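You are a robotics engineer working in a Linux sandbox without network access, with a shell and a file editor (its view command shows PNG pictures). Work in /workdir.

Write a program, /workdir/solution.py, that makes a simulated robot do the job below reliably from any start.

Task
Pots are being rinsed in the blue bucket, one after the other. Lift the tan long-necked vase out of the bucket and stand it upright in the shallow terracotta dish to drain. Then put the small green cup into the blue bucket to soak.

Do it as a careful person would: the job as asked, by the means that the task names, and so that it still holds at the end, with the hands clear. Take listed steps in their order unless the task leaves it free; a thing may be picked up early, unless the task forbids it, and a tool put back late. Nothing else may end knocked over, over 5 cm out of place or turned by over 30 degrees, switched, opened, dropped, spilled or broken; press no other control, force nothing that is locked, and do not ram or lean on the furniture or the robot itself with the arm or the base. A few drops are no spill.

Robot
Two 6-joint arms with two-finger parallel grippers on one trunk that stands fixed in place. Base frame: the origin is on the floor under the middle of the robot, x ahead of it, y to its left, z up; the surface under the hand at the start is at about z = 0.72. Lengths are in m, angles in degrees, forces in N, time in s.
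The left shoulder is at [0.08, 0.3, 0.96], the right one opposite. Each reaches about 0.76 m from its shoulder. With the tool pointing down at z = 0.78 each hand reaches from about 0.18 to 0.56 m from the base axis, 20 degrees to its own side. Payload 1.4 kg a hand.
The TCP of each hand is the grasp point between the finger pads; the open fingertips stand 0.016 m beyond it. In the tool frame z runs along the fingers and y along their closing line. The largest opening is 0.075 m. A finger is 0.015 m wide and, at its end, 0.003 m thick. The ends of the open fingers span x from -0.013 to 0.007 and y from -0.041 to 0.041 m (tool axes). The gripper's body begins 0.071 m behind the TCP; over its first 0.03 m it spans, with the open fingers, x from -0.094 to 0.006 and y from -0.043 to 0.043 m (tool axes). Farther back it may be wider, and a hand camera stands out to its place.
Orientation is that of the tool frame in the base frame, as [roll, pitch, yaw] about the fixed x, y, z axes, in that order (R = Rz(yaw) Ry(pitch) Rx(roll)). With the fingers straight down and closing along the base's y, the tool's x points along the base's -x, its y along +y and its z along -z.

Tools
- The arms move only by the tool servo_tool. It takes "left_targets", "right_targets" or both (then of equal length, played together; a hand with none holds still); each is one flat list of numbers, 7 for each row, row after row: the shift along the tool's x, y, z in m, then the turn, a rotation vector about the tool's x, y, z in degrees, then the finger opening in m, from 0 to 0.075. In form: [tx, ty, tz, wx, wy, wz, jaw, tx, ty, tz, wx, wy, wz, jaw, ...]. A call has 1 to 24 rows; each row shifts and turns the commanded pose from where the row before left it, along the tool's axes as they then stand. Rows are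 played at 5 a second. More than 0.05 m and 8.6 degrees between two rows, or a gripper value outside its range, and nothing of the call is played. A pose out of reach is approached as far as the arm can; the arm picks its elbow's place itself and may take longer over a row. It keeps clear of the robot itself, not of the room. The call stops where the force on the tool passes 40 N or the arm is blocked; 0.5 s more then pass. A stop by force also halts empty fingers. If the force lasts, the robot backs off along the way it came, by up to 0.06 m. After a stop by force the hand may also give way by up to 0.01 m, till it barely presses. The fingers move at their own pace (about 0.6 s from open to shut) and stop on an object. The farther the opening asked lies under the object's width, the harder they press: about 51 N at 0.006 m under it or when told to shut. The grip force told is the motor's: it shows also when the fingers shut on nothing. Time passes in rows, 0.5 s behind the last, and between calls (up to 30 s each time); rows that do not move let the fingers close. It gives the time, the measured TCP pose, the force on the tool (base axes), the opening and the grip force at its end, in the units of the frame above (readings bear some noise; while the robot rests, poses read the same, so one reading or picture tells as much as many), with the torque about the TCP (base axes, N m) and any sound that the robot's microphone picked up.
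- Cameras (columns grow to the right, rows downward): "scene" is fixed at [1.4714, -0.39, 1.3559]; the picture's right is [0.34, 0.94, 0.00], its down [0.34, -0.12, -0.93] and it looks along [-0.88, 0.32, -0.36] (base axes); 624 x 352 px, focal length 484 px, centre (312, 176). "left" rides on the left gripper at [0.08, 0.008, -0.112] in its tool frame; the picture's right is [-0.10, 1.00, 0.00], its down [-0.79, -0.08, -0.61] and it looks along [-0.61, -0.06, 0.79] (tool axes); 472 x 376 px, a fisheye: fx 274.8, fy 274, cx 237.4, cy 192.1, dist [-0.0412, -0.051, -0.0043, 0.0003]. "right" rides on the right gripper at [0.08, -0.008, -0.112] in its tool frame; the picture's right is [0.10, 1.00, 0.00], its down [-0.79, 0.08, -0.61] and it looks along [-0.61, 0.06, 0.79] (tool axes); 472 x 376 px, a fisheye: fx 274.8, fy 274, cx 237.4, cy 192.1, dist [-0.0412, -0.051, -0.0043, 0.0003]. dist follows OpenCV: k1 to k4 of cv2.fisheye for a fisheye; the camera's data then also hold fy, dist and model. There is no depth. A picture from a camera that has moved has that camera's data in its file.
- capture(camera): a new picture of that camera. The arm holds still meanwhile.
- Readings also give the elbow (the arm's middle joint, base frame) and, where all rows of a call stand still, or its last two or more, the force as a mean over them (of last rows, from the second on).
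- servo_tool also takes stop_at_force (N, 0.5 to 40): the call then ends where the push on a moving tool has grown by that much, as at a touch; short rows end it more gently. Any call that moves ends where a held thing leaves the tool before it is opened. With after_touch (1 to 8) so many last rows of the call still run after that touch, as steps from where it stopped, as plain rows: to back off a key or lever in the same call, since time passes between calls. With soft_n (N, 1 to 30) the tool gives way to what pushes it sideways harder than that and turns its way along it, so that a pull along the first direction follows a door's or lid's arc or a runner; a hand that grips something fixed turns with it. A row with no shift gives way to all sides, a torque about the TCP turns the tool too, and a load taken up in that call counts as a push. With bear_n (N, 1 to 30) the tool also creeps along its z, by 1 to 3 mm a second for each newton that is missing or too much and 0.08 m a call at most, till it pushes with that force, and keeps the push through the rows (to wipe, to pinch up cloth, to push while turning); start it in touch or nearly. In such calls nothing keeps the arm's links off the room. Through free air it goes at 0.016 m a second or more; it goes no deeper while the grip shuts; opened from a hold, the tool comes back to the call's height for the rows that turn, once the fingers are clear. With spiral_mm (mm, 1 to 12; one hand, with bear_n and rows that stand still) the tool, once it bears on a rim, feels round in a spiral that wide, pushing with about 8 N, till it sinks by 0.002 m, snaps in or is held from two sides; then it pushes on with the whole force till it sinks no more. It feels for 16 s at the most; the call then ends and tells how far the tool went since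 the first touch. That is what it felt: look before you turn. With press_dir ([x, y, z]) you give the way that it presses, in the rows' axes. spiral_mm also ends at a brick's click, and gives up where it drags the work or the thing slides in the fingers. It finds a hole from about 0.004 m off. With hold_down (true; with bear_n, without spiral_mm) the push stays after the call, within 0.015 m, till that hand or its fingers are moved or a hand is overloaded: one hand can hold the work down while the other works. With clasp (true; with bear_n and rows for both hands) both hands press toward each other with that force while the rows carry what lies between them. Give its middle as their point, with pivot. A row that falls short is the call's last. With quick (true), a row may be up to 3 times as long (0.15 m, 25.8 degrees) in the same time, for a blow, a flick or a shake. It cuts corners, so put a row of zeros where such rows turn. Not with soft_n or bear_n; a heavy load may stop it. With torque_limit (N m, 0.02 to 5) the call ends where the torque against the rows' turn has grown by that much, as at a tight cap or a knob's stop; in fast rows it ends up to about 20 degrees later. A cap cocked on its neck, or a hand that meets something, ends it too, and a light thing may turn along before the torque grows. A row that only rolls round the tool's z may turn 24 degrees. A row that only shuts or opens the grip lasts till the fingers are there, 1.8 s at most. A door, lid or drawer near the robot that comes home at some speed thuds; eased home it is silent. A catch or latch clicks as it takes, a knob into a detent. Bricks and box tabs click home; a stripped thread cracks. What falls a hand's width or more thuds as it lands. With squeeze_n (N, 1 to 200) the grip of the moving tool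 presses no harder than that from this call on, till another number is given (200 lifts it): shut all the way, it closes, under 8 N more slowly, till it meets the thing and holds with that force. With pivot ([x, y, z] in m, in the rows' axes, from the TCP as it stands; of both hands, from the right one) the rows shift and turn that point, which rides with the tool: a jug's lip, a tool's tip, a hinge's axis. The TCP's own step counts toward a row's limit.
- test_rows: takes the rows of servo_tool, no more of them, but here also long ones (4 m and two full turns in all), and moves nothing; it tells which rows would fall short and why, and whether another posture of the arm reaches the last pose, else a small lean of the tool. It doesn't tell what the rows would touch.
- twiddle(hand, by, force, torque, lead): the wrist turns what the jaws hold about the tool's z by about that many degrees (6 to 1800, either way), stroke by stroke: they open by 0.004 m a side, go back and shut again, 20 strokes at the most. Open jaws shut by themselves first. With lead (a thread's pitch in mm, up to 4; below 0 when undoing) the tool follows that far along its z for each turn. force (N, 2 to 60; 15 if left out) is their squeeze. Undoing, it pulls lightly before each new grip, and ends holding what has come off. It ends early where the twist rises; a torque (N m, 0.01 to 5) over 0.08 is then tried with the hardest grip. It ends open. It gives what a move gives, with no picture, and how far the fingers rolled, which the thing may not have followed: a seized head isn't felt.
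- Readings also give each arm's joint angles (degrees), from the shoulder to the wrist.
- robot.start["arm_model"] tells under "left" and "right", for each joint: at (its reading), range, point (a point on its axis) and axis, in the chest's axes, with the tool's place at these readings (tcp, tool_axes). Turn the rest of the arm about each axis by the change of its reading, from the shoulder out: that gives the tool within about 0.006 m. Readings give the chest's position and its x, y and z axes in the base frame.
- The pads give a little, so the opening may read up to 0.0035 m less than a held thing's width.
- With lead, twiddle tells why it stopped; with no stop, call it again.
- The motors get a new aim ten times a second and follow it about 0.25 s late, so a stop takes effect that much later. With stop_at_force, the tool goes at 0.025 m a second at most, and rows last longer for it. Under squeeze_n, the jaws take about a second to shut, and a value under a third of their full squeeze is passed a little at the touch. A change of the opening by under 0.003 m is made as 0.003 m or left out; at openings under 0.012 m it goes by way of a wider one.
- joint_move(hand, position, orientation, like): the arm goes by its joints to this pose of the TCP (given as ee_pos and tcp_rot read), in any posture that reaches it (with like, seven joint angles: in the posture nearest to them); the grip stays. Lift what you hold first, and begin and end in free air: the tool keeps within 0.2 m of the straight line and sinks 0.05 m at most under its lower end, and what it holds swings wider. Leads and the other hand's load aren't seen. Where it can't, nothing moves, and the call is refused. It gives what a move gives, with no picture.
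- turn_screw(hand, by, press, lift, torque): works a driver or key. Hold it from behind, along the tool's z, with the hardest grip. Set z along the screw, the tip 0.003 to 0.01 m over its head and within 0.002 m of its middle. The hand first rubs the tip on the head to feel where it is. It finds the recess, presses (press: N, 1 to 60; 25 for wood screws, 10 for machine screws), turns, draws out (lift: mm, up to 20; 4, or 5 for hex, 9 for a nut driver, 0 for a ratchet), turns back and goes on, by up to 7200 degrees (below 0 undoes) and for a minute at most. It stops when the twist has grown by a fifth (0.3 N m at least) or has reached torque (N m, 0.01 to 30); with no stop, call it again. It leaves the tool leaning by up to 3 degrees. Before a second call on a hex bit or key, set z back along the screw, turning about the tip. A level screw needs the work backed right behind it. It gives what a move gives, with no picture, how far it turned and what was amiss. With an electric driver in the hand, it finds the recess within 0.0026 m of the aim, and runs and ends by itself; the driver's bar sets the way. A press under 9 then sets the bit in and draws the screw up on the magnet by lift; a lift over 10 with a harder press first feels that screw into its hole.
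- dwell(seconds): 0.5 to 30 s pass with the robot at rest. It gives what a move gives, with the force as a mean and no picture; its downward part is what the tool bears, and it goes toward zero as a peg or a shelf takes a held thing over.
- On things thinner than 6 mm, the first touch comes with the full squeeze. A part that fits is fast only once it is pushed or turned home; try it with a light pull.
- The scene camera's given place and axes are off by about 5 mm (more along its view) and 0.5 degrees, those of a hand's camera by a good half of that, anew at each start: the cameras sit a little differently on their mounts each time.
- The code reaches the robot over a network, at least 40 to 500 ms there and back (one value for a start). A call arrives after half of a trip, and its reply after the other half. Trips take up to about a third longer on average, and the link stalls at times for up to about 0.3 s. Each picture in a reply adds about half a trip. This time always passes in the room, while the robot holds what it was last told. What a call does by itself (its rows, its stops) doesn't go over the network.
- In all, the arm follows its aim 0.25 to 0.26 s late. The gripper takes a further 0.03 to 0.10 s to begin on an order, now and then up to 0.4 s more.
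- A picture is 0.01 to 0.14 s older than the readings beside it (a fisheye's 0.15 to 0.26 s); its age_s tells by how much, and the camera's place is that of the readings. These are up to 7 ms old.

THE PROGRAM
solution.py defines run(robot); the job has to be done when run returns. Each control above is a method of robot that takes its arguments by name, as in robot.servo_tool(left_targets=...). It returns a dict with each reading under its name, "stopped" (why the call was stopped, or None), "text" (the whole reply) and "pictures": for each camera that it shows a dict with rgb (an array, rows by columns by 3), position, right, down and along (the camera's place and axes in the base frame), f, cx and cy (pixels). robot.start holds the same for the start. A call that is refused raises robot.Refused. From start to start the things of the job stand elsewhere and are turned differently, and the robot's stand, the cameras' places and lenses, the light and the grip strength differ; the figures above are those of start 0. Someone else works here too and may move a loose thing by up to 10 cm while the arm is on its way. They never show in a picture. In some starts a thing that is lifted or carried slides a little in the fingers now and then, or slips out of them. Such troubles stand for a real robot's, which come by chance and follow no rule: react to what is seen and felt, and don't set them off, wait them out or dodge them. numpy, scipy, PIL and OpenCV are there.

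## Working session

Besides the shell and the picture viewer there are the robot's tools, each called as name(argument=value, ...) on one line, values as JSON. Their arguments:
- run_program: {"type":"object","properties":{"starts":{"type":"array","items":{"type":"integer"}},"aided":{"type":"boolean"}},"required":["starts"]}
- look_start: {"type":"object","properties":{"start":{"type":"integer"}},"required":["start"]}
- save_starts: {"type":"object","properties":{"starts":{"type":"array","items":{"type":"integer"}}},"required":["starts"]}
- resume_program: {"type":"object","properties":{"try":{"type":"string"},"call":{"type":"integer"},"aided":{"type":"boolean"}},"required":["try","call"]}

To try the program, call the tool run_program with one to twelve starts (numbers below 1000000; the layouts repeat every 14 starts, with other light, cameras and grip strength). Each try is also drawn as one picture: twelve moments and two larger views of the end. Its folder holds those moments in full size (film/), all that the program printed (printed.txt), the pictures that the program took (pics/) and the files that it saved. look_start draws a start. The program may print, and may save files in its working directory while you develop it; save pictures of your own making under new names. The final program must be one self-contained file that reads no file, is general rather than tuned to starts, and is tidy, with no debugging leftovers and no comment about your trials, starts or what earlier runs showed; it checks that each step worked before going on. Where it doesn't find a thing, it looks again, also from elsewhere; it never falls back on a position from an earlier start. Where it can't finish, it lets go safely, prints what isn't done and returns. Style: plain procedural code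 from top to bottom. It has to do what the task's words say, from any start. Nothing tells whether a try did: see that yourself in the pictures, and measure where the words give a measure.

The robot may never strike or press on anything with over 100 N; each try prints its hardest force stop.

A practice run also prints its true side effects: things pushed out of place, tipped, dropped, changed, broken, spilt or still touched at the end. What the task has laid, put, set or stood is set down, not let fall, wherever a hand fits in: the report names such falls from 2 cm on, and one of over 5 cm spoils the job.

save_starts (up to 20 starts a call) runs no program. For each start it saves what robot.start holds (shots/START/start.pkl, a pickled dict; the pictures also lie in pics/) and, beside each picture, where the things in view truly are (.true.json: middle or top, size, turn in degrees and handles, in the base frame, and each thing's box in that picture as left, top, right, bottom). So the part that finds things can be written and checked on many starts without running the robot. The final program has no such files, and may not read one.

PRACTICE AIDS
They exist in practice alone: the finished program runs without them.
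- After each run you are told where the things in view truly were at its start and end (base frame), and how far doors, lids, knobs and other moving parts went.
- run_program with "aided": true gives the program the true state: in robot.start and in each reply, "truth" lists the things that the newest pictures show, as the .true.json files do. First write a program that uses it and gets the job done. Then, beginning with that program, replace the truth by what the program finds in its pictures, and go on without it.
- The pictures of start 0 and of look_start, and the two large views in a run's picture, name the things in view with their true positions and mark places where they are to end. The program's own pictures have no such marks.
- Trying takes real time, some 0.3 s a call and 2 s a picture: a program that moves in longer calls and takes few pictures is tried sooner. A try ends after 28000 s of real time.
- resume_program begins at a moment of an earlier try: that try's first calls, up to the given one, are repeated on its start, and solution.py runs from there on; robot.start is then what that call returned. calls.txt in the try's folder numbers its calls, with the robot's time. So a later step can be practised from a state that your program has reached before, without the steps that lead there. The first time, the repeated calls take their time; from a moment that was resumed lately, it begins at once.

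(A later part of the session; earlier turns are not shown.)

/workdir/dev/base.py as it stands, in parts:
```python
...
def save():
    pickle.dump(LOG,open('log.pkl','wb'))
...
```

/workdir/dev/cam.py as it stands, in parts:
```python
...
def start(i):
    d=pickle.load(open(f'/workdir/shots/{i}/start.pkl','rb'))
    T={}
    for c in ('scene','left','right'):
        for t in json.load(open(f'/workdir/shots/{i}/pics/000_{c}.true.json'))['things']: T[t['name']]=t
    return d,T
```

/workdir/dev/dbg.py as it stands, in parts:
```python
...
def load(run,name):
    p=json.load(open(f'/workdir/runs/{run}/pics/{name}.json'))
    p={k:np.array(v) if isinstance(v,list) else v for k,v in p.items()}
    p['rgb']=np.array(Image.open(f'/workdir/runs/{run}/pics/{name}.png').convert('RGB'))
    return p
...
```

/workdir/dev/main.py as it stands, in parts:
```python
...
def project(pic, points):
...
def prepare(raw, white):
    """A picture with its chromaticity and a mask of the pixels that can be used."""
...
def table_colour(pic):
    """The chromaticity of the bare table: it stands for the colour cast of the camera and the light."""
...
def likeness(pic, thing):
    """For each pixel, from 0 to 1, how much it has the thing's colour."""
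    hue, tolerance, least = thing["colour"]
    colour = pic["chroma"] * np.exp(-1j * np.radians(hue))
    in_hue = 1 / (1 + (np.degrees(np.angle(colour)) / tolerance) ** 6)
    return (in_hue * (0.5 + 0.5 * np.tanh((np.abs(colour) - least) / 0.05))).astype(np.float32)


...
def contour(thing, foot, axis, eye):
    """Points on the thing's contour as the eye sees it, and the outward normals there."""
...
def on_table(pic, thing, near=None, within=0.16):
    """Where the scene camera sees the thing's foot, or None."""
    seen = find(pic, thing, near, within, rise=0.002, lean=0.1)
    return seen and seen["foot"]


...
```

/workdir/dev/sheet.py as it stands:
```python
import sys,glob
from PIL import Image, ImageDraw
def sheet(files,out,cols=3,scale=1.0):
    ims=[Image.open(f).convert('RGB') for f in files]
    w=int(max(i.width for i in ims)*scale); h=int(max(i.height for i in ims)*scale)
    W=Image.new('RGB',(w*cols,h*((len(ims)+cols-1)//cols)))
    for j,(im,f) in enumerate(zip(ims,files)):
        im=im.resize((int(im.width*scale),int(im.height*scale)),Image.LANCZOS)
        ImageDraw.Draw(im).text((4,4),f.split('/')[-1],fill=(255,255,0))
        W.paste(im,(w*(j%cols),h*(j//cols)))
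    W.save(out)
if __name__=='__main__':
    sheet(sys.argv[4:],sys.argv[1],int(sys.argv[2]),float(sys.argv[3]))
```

```bash
cd /workdir && sed 's/  */ /g' runs/008_start16/trace.txt | cut -c1-150 | head -150; cat runs/008_start16/printed.txt
```

```text
start vase(0.450 0.017 z0.722 t2) dish(0.404 0.234 z0.720 t0) cup(0.583 -0.138 z0.720 t0) tub(0.450 0.019 z0.720 t0)
 1 scene_picture capture scene
 find BUCKET: [0.444 0.019 0.721] err [-6. 0. 1.] ax [-0. 0.] e0.79 f0.87 d3.6
 find DISH: [0.388 0.235 0.72 ] err [-16. 1. 0.] ax [-0. 0.] e0.69 f1.00 d4.2
 2 3.0 grasp_vase/set_jaw l 0.397 0.297 0.885 lag 0 0 0 o0.0750 Fz-0
 3 4.9 grasp_vase/approach/travel/rise_to l 0.397 0.297 0.974 lag -0 -0 6 o0.0750 Fz-3
 4 8.4 grasp_vase/approach/travel/settle l 0.368 0.076 0.982 lag -0 -1 2 o0.0750 Fz1
 5 grasp_vase/approach/look/hand_picture capture left
 find BUCKET: [0.442 0.023 0.717] err [-7. 6. -3.] ax [1.3 1.4] e0.77 f0.74 d2.7
 find NECK: [0.449 0.029 0.725] err [-2. 10. -0.] ax [-0.4 -0.7] e0.93 f0.99 d5.1
 6 11.8 grasp_vase/approach/settle l 0.406 0.053 0.921 lag 0 1 -4 o0.0750 Fz2
 7 13.2 grasp_vase/approach/settle l 0.405 0.056 0.912 lag 2 0 -1 o0.0750 Fz0
 8 14.4 grasp_vase/approach/settle l 0.407 0.056 0.914 lag 1 0 -0 o0.0750 Fz1
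 9 grasp_vase/approach/look/hand_picture capture left
 find BUCKET: [0.45 0.027 0.718] err [ 1. 8. -2.] ax [ 0.2 -0.2] e0.85 f0.86 d1.3
 find NECK: [0.451 0.025 0.721] err [ 1. 7. -4.] ax [ 0.1 -0.5] e1.00 f0.99 d3.8
 10 17.3 grasp_vase/approach/settle l 0.449 0.027 0.890 lag 4 -3 1 o0.0750 Fz1
 11 18.6 grasp_vase/approach/settle l 0.455 0.022 0.893 lag 1 -2 -1 o0.0750 Fz-1
 12 19.8 grasp_vase/approach/settle l 0.455 0.021 0.894 lag -2 1 -3 o0.0750 Fz2
 13 21.1 grasp_vase/approach/settle l 0.452 0.022 0.891 lag -3 2 -3 o0.0750 Fz0
 14 grasp_vase/approach/look/hand_picture capture left
 find BUCKET: [0.447 0.023 0.719] err [-2. 5. -1.] ax [0.6 0.2] e0.71 f0.87 d1.0
 find NECK: [0.453 0.02 0.722] err [ 1. 3. -3.] ax [-1.1 -0.3] e0.99 f1.00 d1.9
 15 24.1 grasp_vase/set_jaw l 0.452 0.022 0.891 lag -3 2 -3 o0.0357 Fz0 vase(0.452 0.020 z0.723 t2)
 16 scene_picture capture scene
 find BUCKET: [0.444 0.019 0.721] err [-6. 0. 1.] ax [-0. 0.] e0.84 f0.87 d3.5
 17 26.4 stand_vase/lift_vase l 0.451 0.023 0.891 lag -2 1 5 o0.0357 Fz-2 vase(0.451 0.022 z0.722 t3)
 18 27.7 stand_vase/lift_vase l 0.449 0.024 0.894 lag 2 -1 10 o0.0357 Fz-4 vase(0.448 0.023 z0.725 t3)
 19 28.9 stand_vase/lift_vase l 0.449 0.025 0.897 lag 5 -3 15 o0.0355 Fz-4 vase(0.448 0.023 z0.727 t3)
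 20 30.3 stand_vase/lift_vase l 0.449 0.024 0.898 lag 7 -5 22 o0.0355 Fz-6 vase(0.448 0.023 z0.728 t3)
 21 31.6 stand_vase/lift_vase l 0.450 0.024 0.902 lag 9 -7 26 o0.0355 Fz-6 vase(0.448 0.023 z0.730 t3)
 22 32.8 stand_vase/lift_vase l 0.449 0.024 0.905 lag 12 -8 31 o0.0355 Fz-6 vase(0.448 0.023 z0.734 t3)
 23 34.4 stand_vase/lift_vase l 0.449 0.024 0.920 lag 14 -10 42 o0.0354 Fz-7 vase(0.447 0.024 z0.747 t4)
 24 36.1 stand_vase/lift_vase l 0.451 0.024 0.943 lag 14 -11 44 o0.0354 Fz-8 vase(0.450 0.023 z0.771 t3) tub(0.450 0.020 z0.720 t0)
 25 37.8 stand_vase/lift_vase l 0.464 0.015 0.998 lag 3 -3 15 o0.0000 Fz-2 vase(0.448 0.017 z0.720 t8) tub(0.450 0.024 z0.720 t0) STOP stopped in row 
 26 41.9 park l 0.299 0.371 1.019 lag 0 1 1 o0.0000 Fz-3 vase(0.452 0.027 z0.723 t3) tub(0.447 0.032 z0.720 t0)
 27 scene_picture capture scene vase(0.451 0.035 z0.722 t2)
 find BUCKET: [0.441 0.032 0.721] err [-6. 0. 1.] ax [-0. 0.] e0.70 f0.86 d3.6
 find DISH: [0.386 0.235 0.72 ] err [-18. 1. 0.] ax [-0. 0.] e0.74 f1.00 d4.1
 28 45.5 grasp_vase/set_jaw l 0.299 0.371 1.019 lag 0 1 1 o0.0749 Fz-1 vase(0.445 0.032 z0.723 t1)
 29 48.9 grasp_vase/approach/travel/settle l 0.364 0.088 0.978 lag 4 -4 3 o0.0749 Fz-1 vase(0.445 0.030 z0.723 t2)
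 30 50.1 grasp_vase/approach/travel/settle l 0.369 0.084 0.980 lag 2 -4 3 o0.0749 Fz-2
 31 grasp_vase/approach/look/hand_picture capture left
 find BUCKET: [0.449 0.039 0.718] err [ 2. 8. -2.] ax [-0.3 0.8] e0.71 f0.70 d2.7
 find NECK: [0.445 0.046 0.725] err [-3. 13. -0.] ax [-1.9 -1.4] e0.94 f0.99 d4.6
 32 53.5 grasp_vase/approach/settle l 0.402 0.065 0.922 lag -1 1 -4 o0.0749 Fz3
 33 54.9 grasp_vase/approach/settle l 0.397 0.068 0.915 lag 0 2 -3 o0.0749 Fz1
 34 56.3 grasp_vase/approach/settle l 0.399 0.071 0.914 lag 0 1 -3 o0.0749 Fz1
 35 grasp_vase/approach/look/hand_picture capture left
 find BUCKET: [0.567 0.012 0.698] err [118. -20. -22.] ax [-1.7 -0.1] e0.47 f0.89 d28.0
 find NECK: [0.447 0.042 0.72 ] err [ 1. 9. -5.] ax [-1. -1.3] e1.00 f0.98 d4.0
 36 59.3 grasp_vase/approach/settle l 0.443 0.041 0.885 lag 2 -2 2 o0.0749 Fz0
 37 60.5 grasp_vase/approach/settle l 0.446 0.038 0.890 lag -0 -2 1 o0.0749 Fz1
 38 grasp_vase/approach/look/hand_picture capture left
 find BUCKET: [0.46 0.007 0.717] err [ 13. -27. -3.] ax [ 0.1 -1.4] e0.58 f0.90 d2.3
 find NECK: [0.449 0.033 0.721] err [ 0. 4. -4.] ax [-2. 0.4] e0.98 f0.98 d2.0
 39 62.8 grasp_vase/approach/settle l 0.443 0.034 0.890 lag -0 -3 3 o0.0749 Fz-1
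 40 grasp_vase/approach/look/hand_picture capture left
 find BUCKET: [ 0.5 -0.087 0.714] err [ 51. -119. -6.] ax [-1.1 -0. ] e0.47 f0.95 d23.9
 find NECK: [0.448 0.032 0.722] err [-0. 3. -3.] ax [-2. 0.3] e0.98 f0.99 d2.0
 41 65.9 grasp_vase/set_jaw l 0.443 0.034 0.890 lag -0 -2 2 o0.0358 Fz0 vase(0.446 0.031 z0.724 t0)
 42 scene_picture capture scene
 find BUCKET: [0.441 0.032 0.721] err [-6. 0. 1.] ax [-0. 0.] e0.71 f0.87 d3.6
 43 68.2 stand_vase/lift_vase l 0.441 0.035 0.892 lag 2 -3 9 o0.0358 Fz-2 vase(0.444 0.033 z0.725 t0)
 44 69.4 stand_vase/lift_vase l 0.440 0.035 0.894 lag 5 -4 14 o0.0358 Fz-4 vase(0.442 0.033 z0.726 t1)
 45 70.7 stand_vase/lift_vase l 0.441 0.034 0.899 lag 7 -4 18 o0.0357 Fz-2 vase(0.443 0.032 z0.730 t1)
 46 72.0 stand_vase/lift_vase l 0.440 0.036 0.901 lag 10 -5 24 o0.0357 Fz-5 vase(0.441 0.033 z0.732 t1)
 47 73.2 stand_vase/lift_vase l 0.440 0.037 0.904 lag 12 -8 28 o0.0355 Fz-5 vase(0.441 0.034 z0.736 t1)
 48 75.4 stand_vase/lift_vase l 0.447 0.032 0.941 lag 9 -5 17 o0.0365 Fz-3 vase(0.446 0.031 z0.731 t1)
 49 77.0 stand_vase/lift_vase l 0.443 0.035 0.952 lag 9 -7 31 o0.0365 Fz-6 vase(0.441 0.033 z0.741 t1) tub(0.446 0.032 z0.720 t0)
 50 78.6 stand_vase/lift_vase l 0.449 0.031 1.000 lag 2 -3 9 o0.0000 Fz-1 vase(0.450 0.034 z0.723 t1) tub(0.446 0.033 z0.720 t0) STOP stopped in row 4
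 51 82.5 park l 0.298 0.372 1.018 lag 2 -1 2 o0.0000 Fz-2 vase(0.447 0.035 z0.723 t2)
 52 scene_picture capture scene
 find BUCKET: [0.44 0.032 0.721] err [-6. -1. 1.] ax [-0. 0.] e0.70 f0.86 d3.6
 find DISH: [0.386 0.235 0.72 ] err [-18. 1. 0.] ax [-0. 0.] e0.74 f1.00 d4.1
 53 86.0 grasp_vase/set_jaw l 0.298 0.372 1.018 lag 1 -1 2 o0.0747 Fz-2
 54 89.5 grasp_vase/approach/travel/settle l 0.364 0.086 0.980 lag 2 -3 2 o0.0747 Fz-3
 55 grasp_vase/approach/look/hand_picture capture left
 find BUCKET: [0.446 0.038 0.718] err [ 1. 7. -2.] ax [0.7 0.9] e0.66 f0.73 d2.8
 find NECK: [0.445 0.048 0.725] err [-2. 13. 0.] ax [ 0.5 -0.1] e0.93 f1.00 d5.0
 56 92.8 grasp_vase/approach/settle l 0.406 0.071 0.922 lag -1 2 -4 o0.0747 Fz4
 57 94.3 grasp_vase/approach/settle l 0.406 0.076 0.916 lag -3 1 -5 o0.0747 Fz2
 58 95.6 grasp_vase/approach/settle l 0.404 0.076 0.915 lag -3 1 -5 o0.0747 Fz2
 59 grasp_vase/approach/look/hand_picture capture left
 find BUCKET: [0.449 0.042 0.718] err [ 2. 8. -2.] ax [-0.7 -0.8] e0.85 f0.87 d1.3
 find NECK: [0.444 0.04 0.721] err [-0. 7. -4.] ax [1.2 1.2] e0.99 f0.99 d4.1
 60 98.5 grasp_vase/approach/settle l 0.442 0.048 0.885 lag 3 -3 2 o0.0747 Fz1
 61 99.8 grasp_vase/approach/settle l 0.447 0.043 0.892 lag 4 -2 0 o0.0747 Fz0
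 62 grasp_vase/approach/look/hand_picture capture left
 find BUCKET: [0.45 0.025 0.718] err [ 4. -8. -2.] ax [-0.1 -0. ] e0.59 f0.87 d2.3
 find NECK: [0.447 0.033 0.721] err [ 0. 3. -4.] ax [-0.1 2.4] e0.96 f0.98 d2.0
 63 102.8 grasp_vase/set_jaw l 0.446 0.041 0.891 lag 5 -0 2 o0.0358 Fz1 vase(0.448 0.037 z0.723 t1) tub(0.446 0.036 z0.720 t0)
 64 scene_picture capture scene
 find BUCKET: [0.44 0.035 0.72 ] err [-6. -1. 0.] ax [-0. 0.] e0.66 f0.86 d3.6
 65 105.1 stand_vase/lift_vase l 0.446 0.042 0.892 lag 5 -1 9 o0.0358 Fz-3 vase(0.448 0.038 z0.723 t1)
 66 106.4 stand_vase/lift_vase l 0.445 0.043 0.895 lag 6 -3 14 o0.0358 Fz-2 vase(0.445 0.040 z0.726 t2)
 67 107.7 stand_vase/lift_vase l 0.445 0.044 0.898 lag 6 -5 18 o0.0358 Fz-4 vase(0.446 0.039 z0.729 t2)
 68 108.9 stand_vase/lift_vase l 0.444 0.045 0.901 lag 8 -8 24 o0.0358 Fz-3 vase(0.444 0.040 z0.732 t2)
 69 110.2 stand_vase/lift_vase l 0.443 0.043 0.903 lag 11 -9 30 o0.0358 Fz-6 vase(0.444 0.040 z0.733 t2)
 70 111.9 stand_vase/lift_vase l 0.443 0.043 0.918 lag 14 -11 40 o0.0358 Fz-7 vase(0.443 0.041 z0.747 t2)
 71 113.6 stand_vase/lift_vase l 0.445 0.042 0.942 lag 14 -10 42 o0.0358 Fz-6 vase(0.446 0.038 z0.771 t2)
 72 115.2 stand_vase/lift_vase l 0.446 0.041 0.966 lag 13 -9 43 o0.0358 Fz-8 vase(0.448 0.037 z0.796 t1)
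 73 116.9 stand_vase/lift_vase l 0.447 0.042 0.990 lag 12 -9 44 o0.0358 Fz-7 vase(0.449 0.037 z0.820 t1)
 74 118.6 stand_vase/lift_vase l 0.448 0.040 1.016 lag 10 -8 43 o0.0358 Fz-7 vase(0.449 0.035 z0.846 t1)
 75 120.3 stand_vase/lift_vase l 0.446 0.041 1.039 lag 9 -8 45 o0.0358 Fz-7 vase(0.448 0.036 z0.868 t1)
 76 122.1 stand_vase/lift_vase l 0.447 0.041 1.064 lag 8 -7 45 o0.0358 Fz-7 vase(0.449 0.036 z0.894 t1)
 77 126.1 stand_vase/settle l 0.396 0.223 1.083 lag 10 -1 30 o0.0357 Fz-2 vase(0.400 0.218 z0.915 t2)
 78 127.6 stand_vase/settle l 0.393 0.225 1.068 lag 13 -1 30 o0.0357 Fz-5 vase(0.395 0.221 z0.899 t1)
 79 stand_vase/scene_picture capture scene
 find DISH: [0.387 0.235 0.72 ] err [-17. 1. 0.] ax [-0. 0.] e0.72 f1.00 d4.1
 80 129.5 stand_vase/settle l 0.397 0.226 1.069 lag 14 -2 29 o0.0357 Fz-3 vase(0.399 0.222 z0.901 t1)
 81 stand_vase/scene_picture capture scene
 find DISH: [0.387 0.235 0.72 ] err [-17. 1. 0.] ax [-0. 0.] e0.70 f1.00 d4.2
 82 133.1 stand_vase/settle l 0.394 0.226 0.953 lag 17 -3 27 o0.0357 Fz-1 vase(0.397 0.224 z0.785 t1)
 83 stand_vase/scene_picture capture scene
 find DISH: [0.387 0.235 0.72 ] err [-17. 1. -0.] ax [-0. 0.] e0.64 f1.00 d4.2
 84 135.0 stand_vase/settle l 0.397 0.225 0.951 lag 17 -3 27 o0.0357 Fz-2 vase(0.400 0.223 z0.783 t1)
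 85 stand_vase/scene_picture capture scene
 find DISH: [0.387 0.235 0.72 ] err [-17. 1. -0.] ax [-0. 0.] e0.64 f1.00 d4.2
 86 137.7 stand_vase/settle l 0.398 0.227 0.913 lag 17 -4 25 o0.0352 Fz-0 vase(0.400 0.225 z0.744 t0)
 87 139.0 stand_vase/lower_until_borne l 0.397 0.226 0.907 lag 17 -5 25 o0.0352 Fz-2 vase(0.399 0.225 z0.739 t0)
 88 140.2 stand_vase/lower_until_borne l 0.398 0.225 0.903 lag 17 -4 25 o0.0352 Fz-1 vase(0.401 0.225 z0.734 t0)
 89 141.6 stand_vase/lower_until_borne l 0.397 0.225 0.897 lag 17 -4 25 o0.0352 Fz-1 vase(0.399 0.225 z0.728 t0)
 90 142.8 stand_vase/lower_until_borne l 0.399 0.226 0.895 lag 16 -4 22 o0.0352 Fz-0 vase(0.402 0.224 z0.727 t0)
 91 144.0 stand_vase/lower_until_borne l 0.400 0.225 0.895 lag 13 -3 17 o0.0352 Fz-0 vase(0.403 0.224 z0.727 t0)
 92 145.3 stand_vase/lower_until_borne l 0.400 0.225 0.895 lag 10 -3 12 o0.0352 Fz0
 93 146.6 stand_vase/lower_until_borne l 0.401 0.225 0.894 lag 6 -3 7 o0.0352 Fz1 vase(0.404 0.224 z0.727 t0)
 94 147.8 stand_vase/lower_until_borne l 0.401 0.225 0.894 lag 3 -2 2 o0.0352 Fz0
 95 149.2 stand_vase/lower_until_borne l 0.401 0.224 0.894 lag -1 -0 -3 o0.0352 Fz-0
 96 150.4 stand_vase/lower_until_borne l 0.401 0.226 0.894 lag -5 -0 -8 o0.0352 Fz0
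 97 152.5 stand_vase/set_jaw l 0.399 0.225 0.891 lag -3 -0 -5 o0.0750 Fz1
 98 155.2 stand_vase l 0.357 0.234 0.973 lag 0 0 3 o0.0750 Fz-3
 99 156.5 park/rise_to l 0.356 0.234 0.991 lag 1 0 2 o0.0750 Fz-3
100 159.1 park l 0.301 0.372 1.020 lag -0 1 2 o0.0750 Fz-2
101 scene_picture capture scene
 find CUP: [ 0.575 -0.138 0.719] err [-8. 0. -1.] ax [ 0. -0.] e0.88 f1.00 d3.6
 find BUCKET: [0.44 0.035 0.721] err [-6. -1. 1.] ax [-0. 0.] e0.68 f0.97 d3.6
102 162.1 grasp_cup/set_jaw r 0.395 -0.300 0.884 lag 0 0 -0 o0.0750 Fz-1
103 163.3 grasp_cup/approach/travel/rise_to r 0.393 -0.300 0.890 lag 3 1 7 o0.0750 Fz-2
104 165.7 grasp_cup/approach/travel/settle r 0.509 -0.170 0.905 lag 4 2 -1 o0.0750 Fz-1
105 167.1 grasp_cup/approach/travel/settle r 0.514 -0.168 0.897 lag 4 2 -1 o0.0750 Fz-1
106 grasp_cup/approach/look/hand_picture capture right
 find CUP: [ 0.58 -0.145 0.721] err [-3. -6. 1.] ax [0.5 1. ] e0.99 f1.00 d3.4
107 170.2 grasp_cup/approach/settle r 0.567 -0.145 0.827 lag -0 -1 -6 o0.0750 Fz2
108 171.5 grasp_cup/approach/settle r 0.565 -0.147 0.822 lag -2 -2 -8 o0.0750 Fz2
109 172.8 grasp_cup/approach/settle r 0.565 -0.147 0.821 lag -4 -2 -8 o0.0750 Fz2
110 grasp_cup/approach/look/hand_picture capture right
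 find CUP: [ 0.584 -0.138 0.719] err [ 2. 0. -1.] ax [ 1.1 -0.3] e0.99 f1.00 d1.3
111 175.3 grasp_cup/approach/settle r 0.578 -0.141 0.774 lag 1 -1 -4 o0.0750 Fz2
112 176.6 grasp_cup/approach/settle r 0.584 -0.139 0.777 lag -1 -1 -3 o0.0750 Fz1
```

View /workdir/runs/008_start16/film.png

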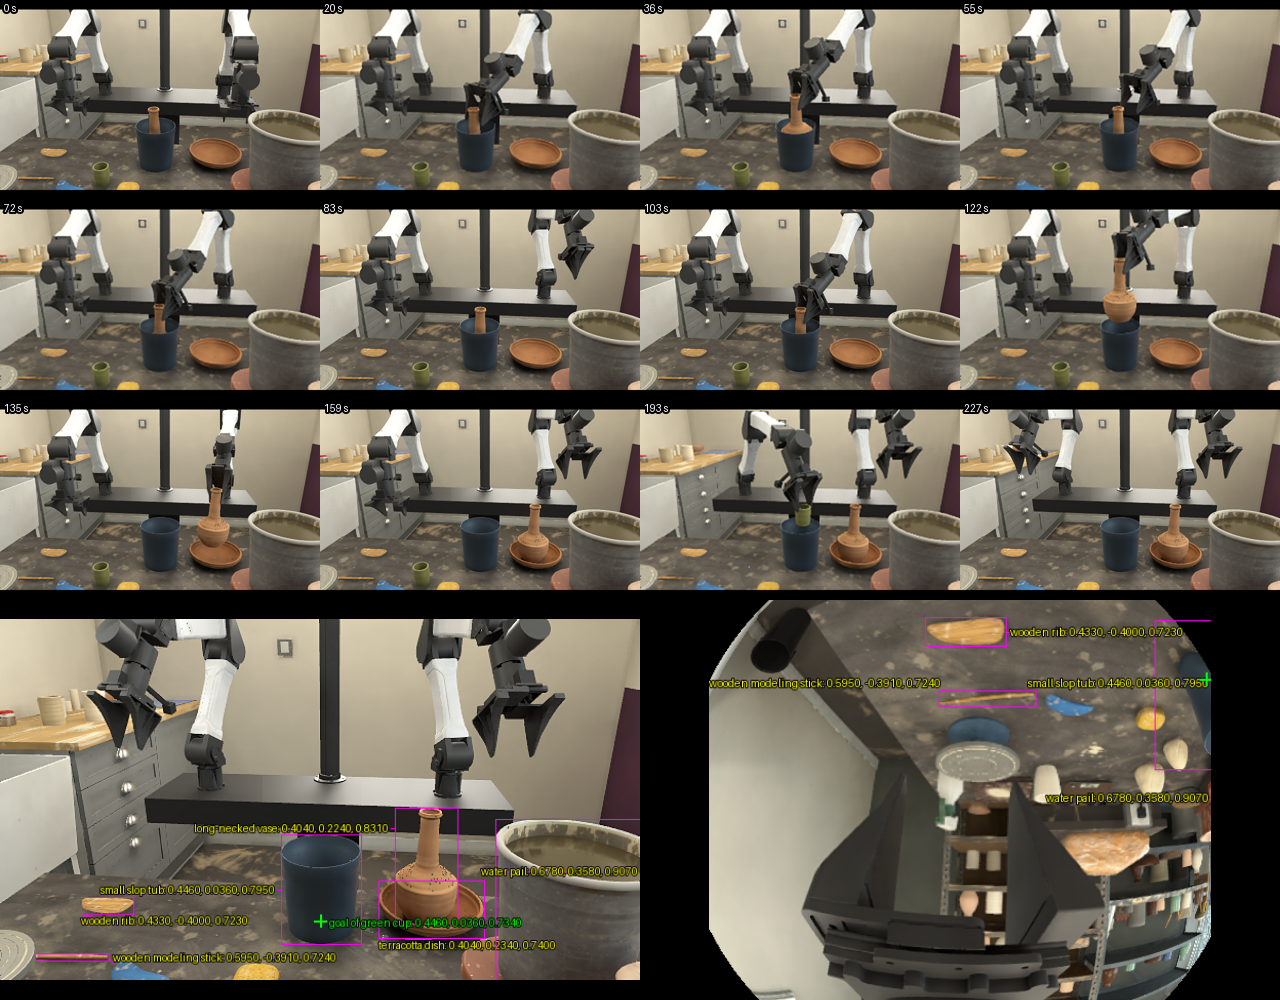

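```bash
cd /workdir && grep -h STOP runs/00[78]*/trace.txt | sed 's/  */ /g' | cut -c1-420; sed -n 20,30p runs/008_start16/calls.txt | cut -c1-200
cat > dev/ev.py <<'E'
import re,sys,glob
for f in sorted(sum([glob.glob(a+'/trace.txt') for a in sys.argv[1:]],[]),key=lambda s:(s.split('_')[0],int(re.findall(r'start(\d+)',s)[0]))):
    prev={};out=[];held=None;last=None
    for l in open(f):
        m=re.match(r'\s*(\d+)\s+([\d.]+) (\S+)\s+([lr]) ([-\d.]+) ([-\d.]+) ([-\d.]+) lag.*? o([\d.]+)',l)
        n=l.split()[0] if l.split() else ''
        for k,x,y,z,t in re.findall(r'(\w+)\(([-\d.]+) ([-\d.]+) z([-\d.]+) t(\d+)\)',l):
            v=tuple(map(float,(x,y,z,t)))
            grip=m and float(m[8])<0.0525 and float(m[8])>0.02 and ((m[4]=='l')==(k=='vase')) and k in('vase','cup')
            if grip:
                d=float(m[7])-v[2]
                if last and last[0]==k and (abs(d-last[1])>0.005 or abs(v[3]-last[2])>4): out.append('%s:%s slide %.0f t%d z%.3f'%(n,k,(d-last[1])*1000,v[3],v[2]))
                last=(k,d,v[3])
            else:
                if last and last[0]==k: last=None
                if k in prev and (((v[0]-prev[k][0])**2+(v[1]-prev[k][1])**2)**.5>0.008 or abs(v[2]-prev[k][2])>0.006): out.append('%s:%s moved %.0f %.0f %.0f t%d'%(n,k,*[(a-b)*1000 for a,b in zip(v[:3],prev[k])],v[3]))
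            prev[k]=v
        if 'STOP' in l: out.append(n+':STOP')
    d=((prev['vase'][0]-prev['dish'][0])**2+(prev['vase'][1]-prev['dish'][1])**2)**.5
    print(f.split('/')[1],'off %.0f'%(d*1000),'; '.join(out))
E
python3 dev/ev.py 'runs/00[678]*'
cat > solution.py <<'E'
def run(robot):
    robot.dwell(seconds=5)
E
```

```text
 25 37.8 stand_vase/lift_vase l 0.464 0.015 0.998 lag 3 -3 15 o0.0000 Fz-2 vase(0.448 0.017 z0.720 t8) tub(0.450 0.024 z0.720 t0) STOP stopped in row 4 (left hand): the held thing left the tool; the commanded pose is now the measured one TEXT ['stopped in row 4 (left hand): the held thing left the tool; the commanded pose is now the measured one']
 50 78.6 stand_vase/lift_vase l 0.449 0.031 1.000 lag 2 -3 9 o0.0000 Fz-1 vase(0.450 0.034 z0.723 t1) tub(0.446 0.033 z0.720 t0) STOP stopped in row 4 (left hand): the held thing left the tool; the commanded pose is now the measured one TEXT ['stopped in row 4 (left hand): the held thing left the tool; the commanded pose is now the measured one']
20 30.3 s servo_tool
21 31.6 s servo_tool
22 32.8 s servo_tool
23 34.4 s servo_tool
24 36.1 s servo_tool
25 37.8 s servo_tool
26 41.9 s servo_tool
27 42.3 s capture
28 45.5 s servo_tool
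29 48.9 s servo_tool
30 50.1 s servo_tool
006_start0 off 24 
007_start1 off 21 32:vase slide -5 t2 z0.919
007_start3 off 25 63:cup moved -81 39 0 t0; 90:cup slide 8 t10 z0.879; 113:cup moved 4 2 -8 t0
007_start4 off 15 114:cup moved -6 -6 -7 t1
007_start5 off 18 29:vase slide -6 t2 z0.916
007_start6 off 12 18:vase slide 8 t3 z0.722; 62:cup moved 48 84 0 t0
007_start7 off 14 
008_start8 off 14 30:vase slide -6 t1 z0.916
008_start9 off 21 101:cup moved 5 3 -10 t0
008_start10 off 4 30:vase slide -5 t1 z0.911
008_start11 off 28 31:vase slide -5 t1 z0.919
008_start12 off 22 96:cup moved 8 5 -5 t0
008_start13 off 7 103:cup moved 1 -1 -10 t0
008_start14 off 21 59:cup moved -81 -17 0 t0
008_start15 off 24 29:vase slide -6 t1 z0.916
008_start16 off 10 25:vase moved -2 -6 -51 t8; 25:STOP; 26:vase moved 4 10 3 t3; 26:tub moved -3 8 0 t0; 27:vase moved -1 8 -1 t2; 48:vase slide 42 t1 z0.731; 50:vase moved 9 1 -18 t1; 50:STOP; 135:cup moved -3 -4 -10 t0
008_start17 off 14 118:cup moved -1 -2 -7 t0
008_start18 off 11 
008_start19 off 8 28:vase slide -7 t1 z0.915; 90:cup moved 9 7 -3 t0
```

resume_program(try="008_start16", call=26)

```text
start 16: the program ran to its end; ended at 48 s after 1 calls; force stops 0; side effects: something was spilt; long-necked vase was let fall 5 cm into its place; picture: runs/009_start16/film.png
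truly, at the start (base frame, m): long-necked vase middle [0.45, 0.017, 0.829], turned -90.0 degrees; terracotta dish middle [0.404, 0.234, 0.74], turned -30.0 degrees; green cup middle [0.583, -0.138, 0.751], turned -8.0 degrees; small slop tub middle [0.45, 0.019, 0.795], turned -90.0 degrees; wooden rib middle [0.433, -0.4, 0.723], turned -90.0 degrees; wooden modeling stick middle [0.595, -0.391, 0.724], turned -85.0 degrees; water pail middle [0.678, 0.358, 0.907], turned -90.0 degrees; rubber kidney rib middle [0.629, -0.233, 0.723], turned -110.0 degrees; banding wheel head middle [0.73, -0.421, 0.796], turned to -0.0 degrees (shut 0.0, open 360.0); throwing sponge middle [0.63, -0.04, 0.732]; wheel speed knob middle [0.672, 0.565, 0.836], turned to 0.0 degrees (shut 0.0, open 200.0); banding wheel middle [0.73, -0.421, 0.749], turned -90.0 degrees; small porcelain lump middle [0.75, 0.101, 0.75]; wheel direction switch middle [0.653, 0.647, 0.828], turned to 14.0 degrees (shut 14.0, open -14.0)
truly, at the end (base frame, m): long-necked vase middle [0.445, 0.03, 0.829], turned -90.0 degrees; terracotta dish middle [0.404, 0.234, 0.74], turned -29.0 degrees; green cup middle [0.583, -0.138, 0.751], turned -8.0 degrees; small slop tub middle [0.447, 0.032, 0.795], turned -88.0 degrees; wooden rib middle [0.433, -0.4, 0.723], turned -90.0 degrees; wooden modeling stick middle [0.595, -0.391, 0.724], turned -85.0 degrees; rubber kidney rib middle [0.629, -0.233, 0.723], turned -110.0 degrees; banding wheel head middle [0.73, -0.421, 0.796], turned to -0.0 degrees (shut 0.0, open 360.0); throwing sponge middle [0.63, -0.04, 0.732]; banding wheel middle [0.73, -0.421, 0.749], turned -90.0 degrees; water pail middle [0.678, 0.358, 0.907], turned -90.0 degrees
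truly, parts that move: banding wheel head turns from 0 (shut) to 360 (open) degrees: -0 at the start, -0 to -0 on the way, -0 at the end; wheel speed knob turns from 0 (shut) to 200 (open) degrees: 0 at the start, 0 to 0 on the way, 0 at the end; wheel direction switch turns from 14 (shut) to -14 (open) degrees: 14 at the start, 14 to 14 on the way, 14 at the end
```

```bash
cd /workdir && ls runs/008_start16/film runs/008_start16/pics runs/009_start16 runs/009_start16/film; python3 dev/sheet.py dev/z.png 3 1.0 runs/008_start16/pics/*005_left.png runs/008_start16/pics/*031_left.png $(ls runs/008_start16/pics/*right.png | tail -4)
```

```text
runs/008_start16/film:
00_0s.png
01_20s.png
02_36s.png
03_55s.png
04_72s.png
05_83s.png
06_103s.png
07_122s.png
08_135s.png
09_159s.png
10_193s.png
11_227s.png

runs/008_start16/pics:
000_left.json
000_left.png
000_right.json
000_right.png
000_scene.json
000_scene.png
001_scene.json
001_scene.png
006_left.json
006_left.png
011_left.json
011_left.png
017_left.json
017_left.png
019_scene.json
019_scene.png
033_scene.json
033_scene.png
038_left.json
038_left.png
043_left.json
043_left.png
047_left.json
047_left.png
049_left.json
049_left.png
052_scene.json
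052_scene.png
065_scene.json
065_scene.png
069_left.json
069_left.png
074_left.json
074_left.png
077_left.json
077_left.png
080_scene.json
080_scene.png
098_scene.json
098_scene.png
100_scene.json
100_scene.png
102_scene.json
102_scene.png
104_scene.json
104_scene.png
123_scene.json
123_scene.png
128_right.json
128_right.png
133_right.json
133_right.png
136_right.json
136_right.png
144_right.json
144_right.png
149_right.json
149_right.png
153_right.json
153_right.png

runs/009_start16:
calls.txt
film
film.png
printed.txt
solution.py

runs/009_start16/film:
00_0s.png
01_8s.png
02_8s.png
03_14s.png
04_20s.png
05_26s.png
06_26s.png
07_32s.png
08_38s.png
09_48s.png
10_48s.png
11_48s.pngTraceback (most recent call last):
  File "/workdir/dev/sheet.py", line 13, in <module>
    sheet(sys.argv[4:],sys.argv[1],int(sys.argv[2]),float(sys.argv[3]))
    ~~~~~^^^^^^^^^^^^^^^^^^^^^^^^^^^^^^^^^^^^^^^^^^^^^^^^^^^^^^^^^^^^^^
  File "/workdir/dev/sheet.py", line 4, in sheet
    ims=[Image.open(f).convert('RGB') for f in files]
         ~~~~~~~~~~^^^
    fp = builtins.open(filename, "rb")
FileNotFoundError: [Errno 2] No such file or directory: 'runs/008_start16/pics/*005_left.png'
```

```bash
cd /workdir && P=runs/008_start16/pics; python3 dev/sheet.py dev/z.png 3 1.0 $P/006_left.png $P/038_left.png $P/069_left.png $P/144_right.png $P/149_right.png $P/153_right.png; python3 - <<'E'
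from PIL import Image
P='/workdir/runs/008_start16/pics/'
ims=[Image.open(P+f).convert('RGB').crop((220,130,500,330)).resize((700,500),Image.LANCZOS) for f in ('001_scene.png','033_scene.png','098_scene.png','123_scene.png')]
o=Image.new('RGB',(1400,1000))
for i,m in enumerate(ims): o.paste(m,(i%2*700,i//2*500))
o.save('/workdir/dev/z2.png')
E
```

```text
(no output)
```

View /workdir/dev/z.png

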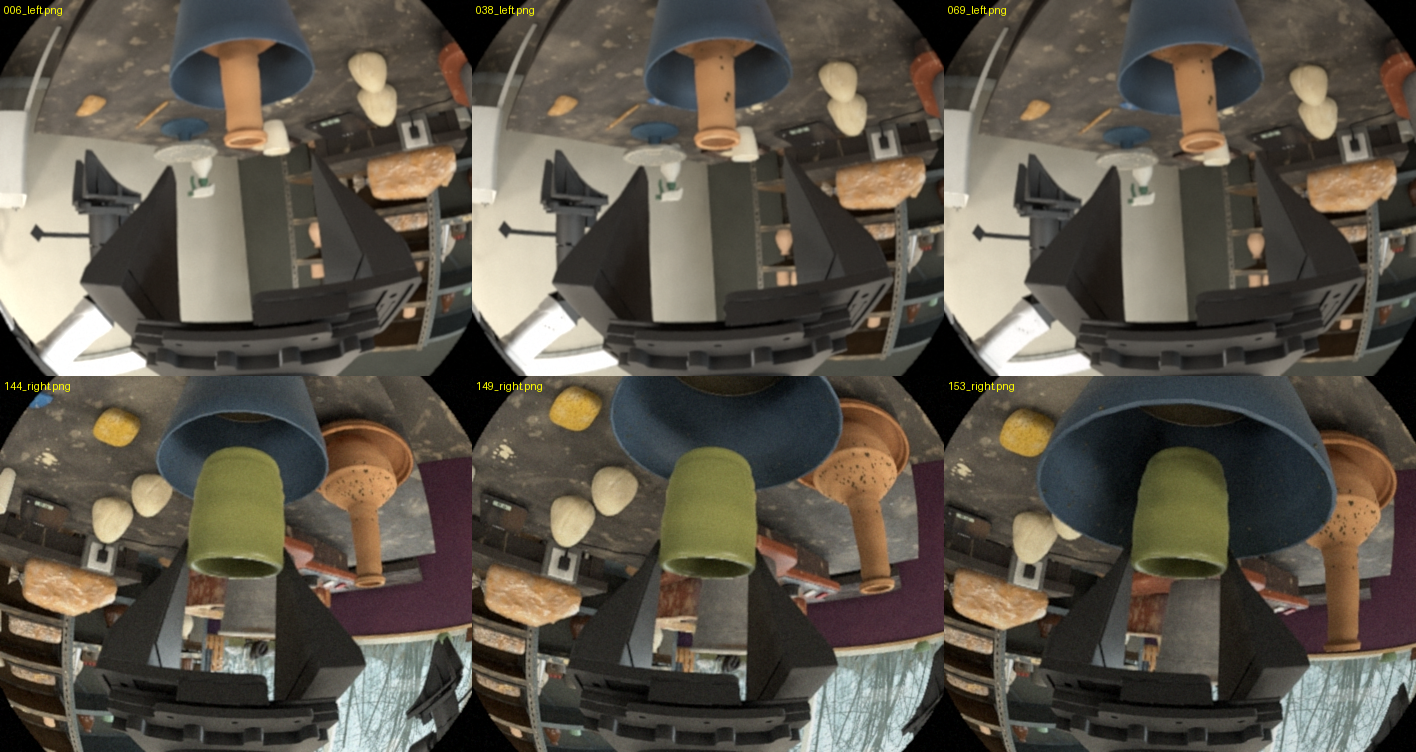

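View /workdir/dev/z2.png

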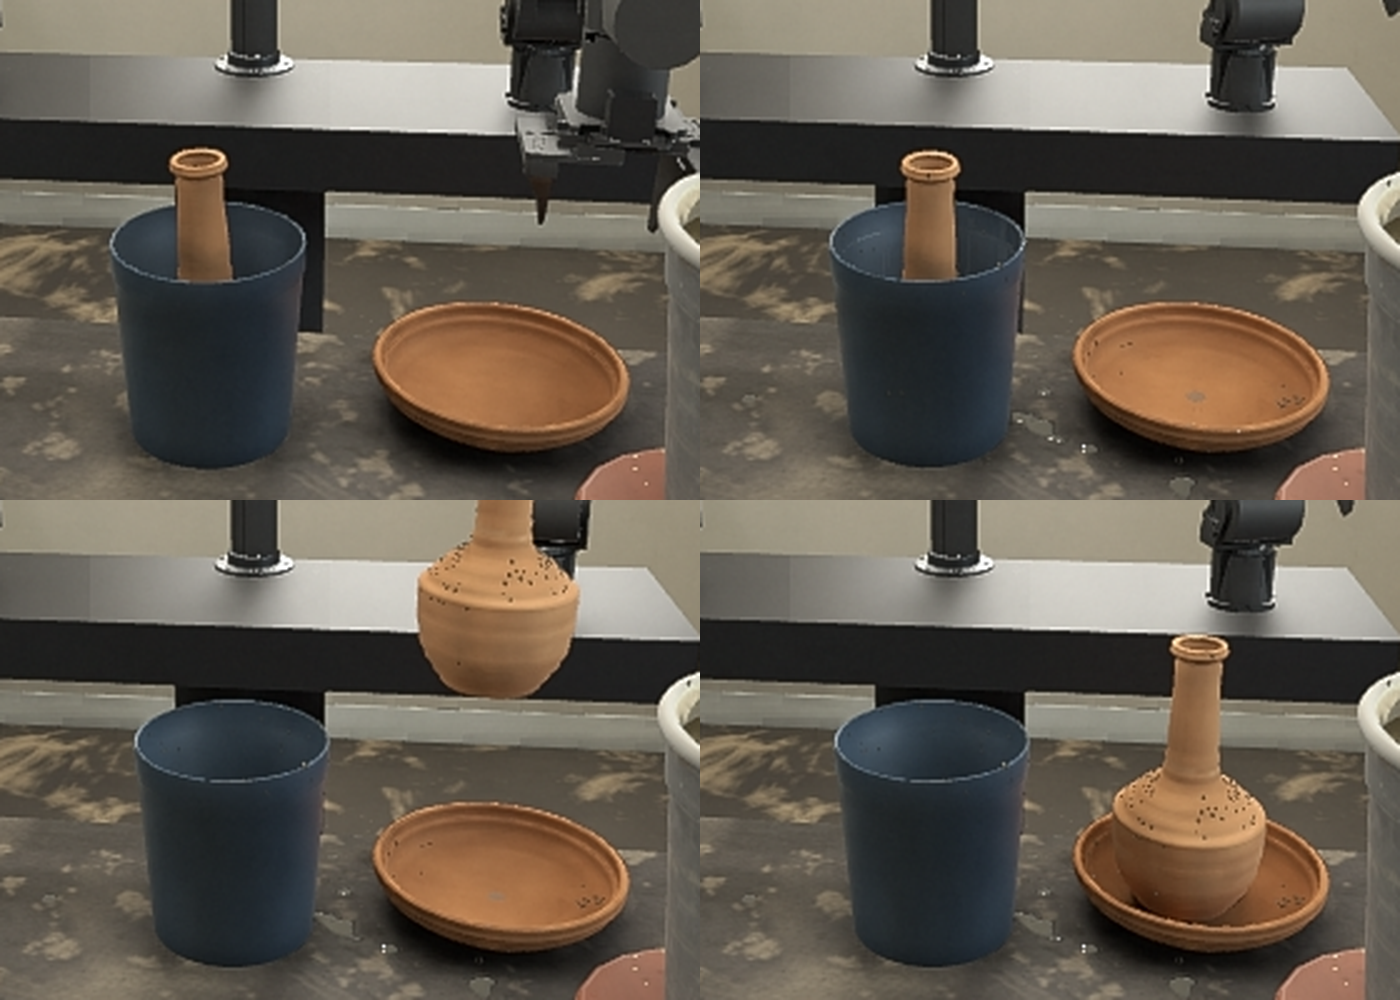

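```bash
cd /workdir && cat > dev/h.py <<'E'
import sys,pickle,json,glob,importlib.util,numpy as np,cv2
sp=importlib.util.spec_from_file_location('m','/workdir/dev/main.py'); m=importlib.util.module_from_spec(sp); sp.loader.exec_module(m)
N={'long-necked vase':'vase','small slop tub':'tub','terracotta dish':'dish','green cup':'cup'}
def start(i):
    s=pickle.load(open(f'/workdir/shots/{i}/start.pkl','rb')); T={}
    for f in glob.glob(f'/workdir/shots/{i}/pics/*.true.json'):
        j=json.load(open(f)); j=j if isinstance(j,list) else j.get('things',j)
        for t in j:
            if t['name'] in N: T[N[t['name']]]=np.array([*t['centre'][:2],t['foot_top_z'][0]])
    return s,T
def scene(s):
    r=s['pictures']['scene']; return m.prepare(r,m.table_colour(m.prepare(r,0)))
def crop(pic,items,size=330,like=None,pad=1.35):
    P=[m.project(pic,m.contour(t,f,a,pic['position'])[0]) for t,f,a,c in items]
    lo,hi=P[0].min(0),P[0].max(0); c=(lo+hi)/2; r=(hi-lo).max()/2*pad; k=size/2/r
    img=pic['rgb'].astype(np.uint8) if like is None else np.dstack([(like*255).astype(np.uint8)]*3)
    o=cv2.warpAffine(img,np.array([[k,0,size/2-k*c[0]],[0,k,size/2-k*c[1]]]),(size,size),flags=cv2.INTER_CUBIC)
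    for p,it in zip(P,items):
        for q in ((p-c)*k+size/2)[::2]: cv2.circle(o,(int(q[0]),int(q[1])),1,it[3],-1)
    return o
def tile(ims,cols,f):
    while len(ims)%cols: ims.append(ims[0]*0)
    cv2.imwrite(f,np.vstack([np.hstack(ims[i:i+cols]) for i in range(0,len(ims),cols)])[...,::-1])
def logs(pat):
    for f in sorted(glob.glob('/workdir/runs/'+pat+'/log.pkl')):
        for e in pickle.load(open(f,'rb')):
            e['run']=f.split('/')[-2]; yield e
def relive(e):
    p=e['pic']; q=m.prepare(dict(p,rgb=p['rgb']),e['white']); q['axes']=p['axes']; q['position']=p['position']; q['usable']=p['usable'].astype(np.float32); return q
E
cat > dev/e4.py <<'E'
from h import *
ims=[];l=[]
for i in (0,1,3,5,6,7,11,12):
    s,T=start(i); p=scene(s)
    b=m.on_table(p,m.BUCKET); c=m.on_table(p,m.CUP); d=m.on_table(p,m.DISH)
    err=(b-T['tub']+c-T['cup'])/2; err[2]=0
    print(i,((b-T['tub'])*1000).round(),((c-T['cup'])*1000).round(),((d-T['dish'])*1000).round())
    ims.append(crop(p,[(m.DISH,d,m.UP,(0,255,0))])); l.append(crop(p,[(m.DISH,d,m.UP,(0,255,0))],like=m.likeness(p,m.DISH)))
tile(ims[:4]+l[:4]+ims[4:]+l[4:],4,'/workdir/dev/z.png')
print(s['arm_model']['left']['range'])
E
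cd dev && python3 e4.py
```

```text
0 [ 24. -12.   0.] [19. -6. -0.] [ 5. -5.  0.]
1 [10. -3.  1.] [ 9. -1. -0.] [-6.  5.  0.]
3 [-2. -1.  1.] [-6.  0. -1.] [-24.  12.  -0.]
5 [-19.   8.   0.] [-17.   7.  -0.] [-28.  20.   0.]
6 [-3. -3.  1.] [-3.  0. -0.] [-21.   4.   0.]
7 [16.  1. -0.] [12.  3. -1.] [ 9.  6. -0.]
11 [-7. -1.  0.] [-9. -1. -0.] [-17.   0.  -0.]
12 [16. -8. -0.] [12. -3. -0.] [-8. -7. -0.]
[[-148.0, 173.0], [-88.0, 118.0], [0.0, 0.0], [2.0, 175.0], [-88.0, 88.0], [2.0, 178.0], [-118.0, 118.0]]
```

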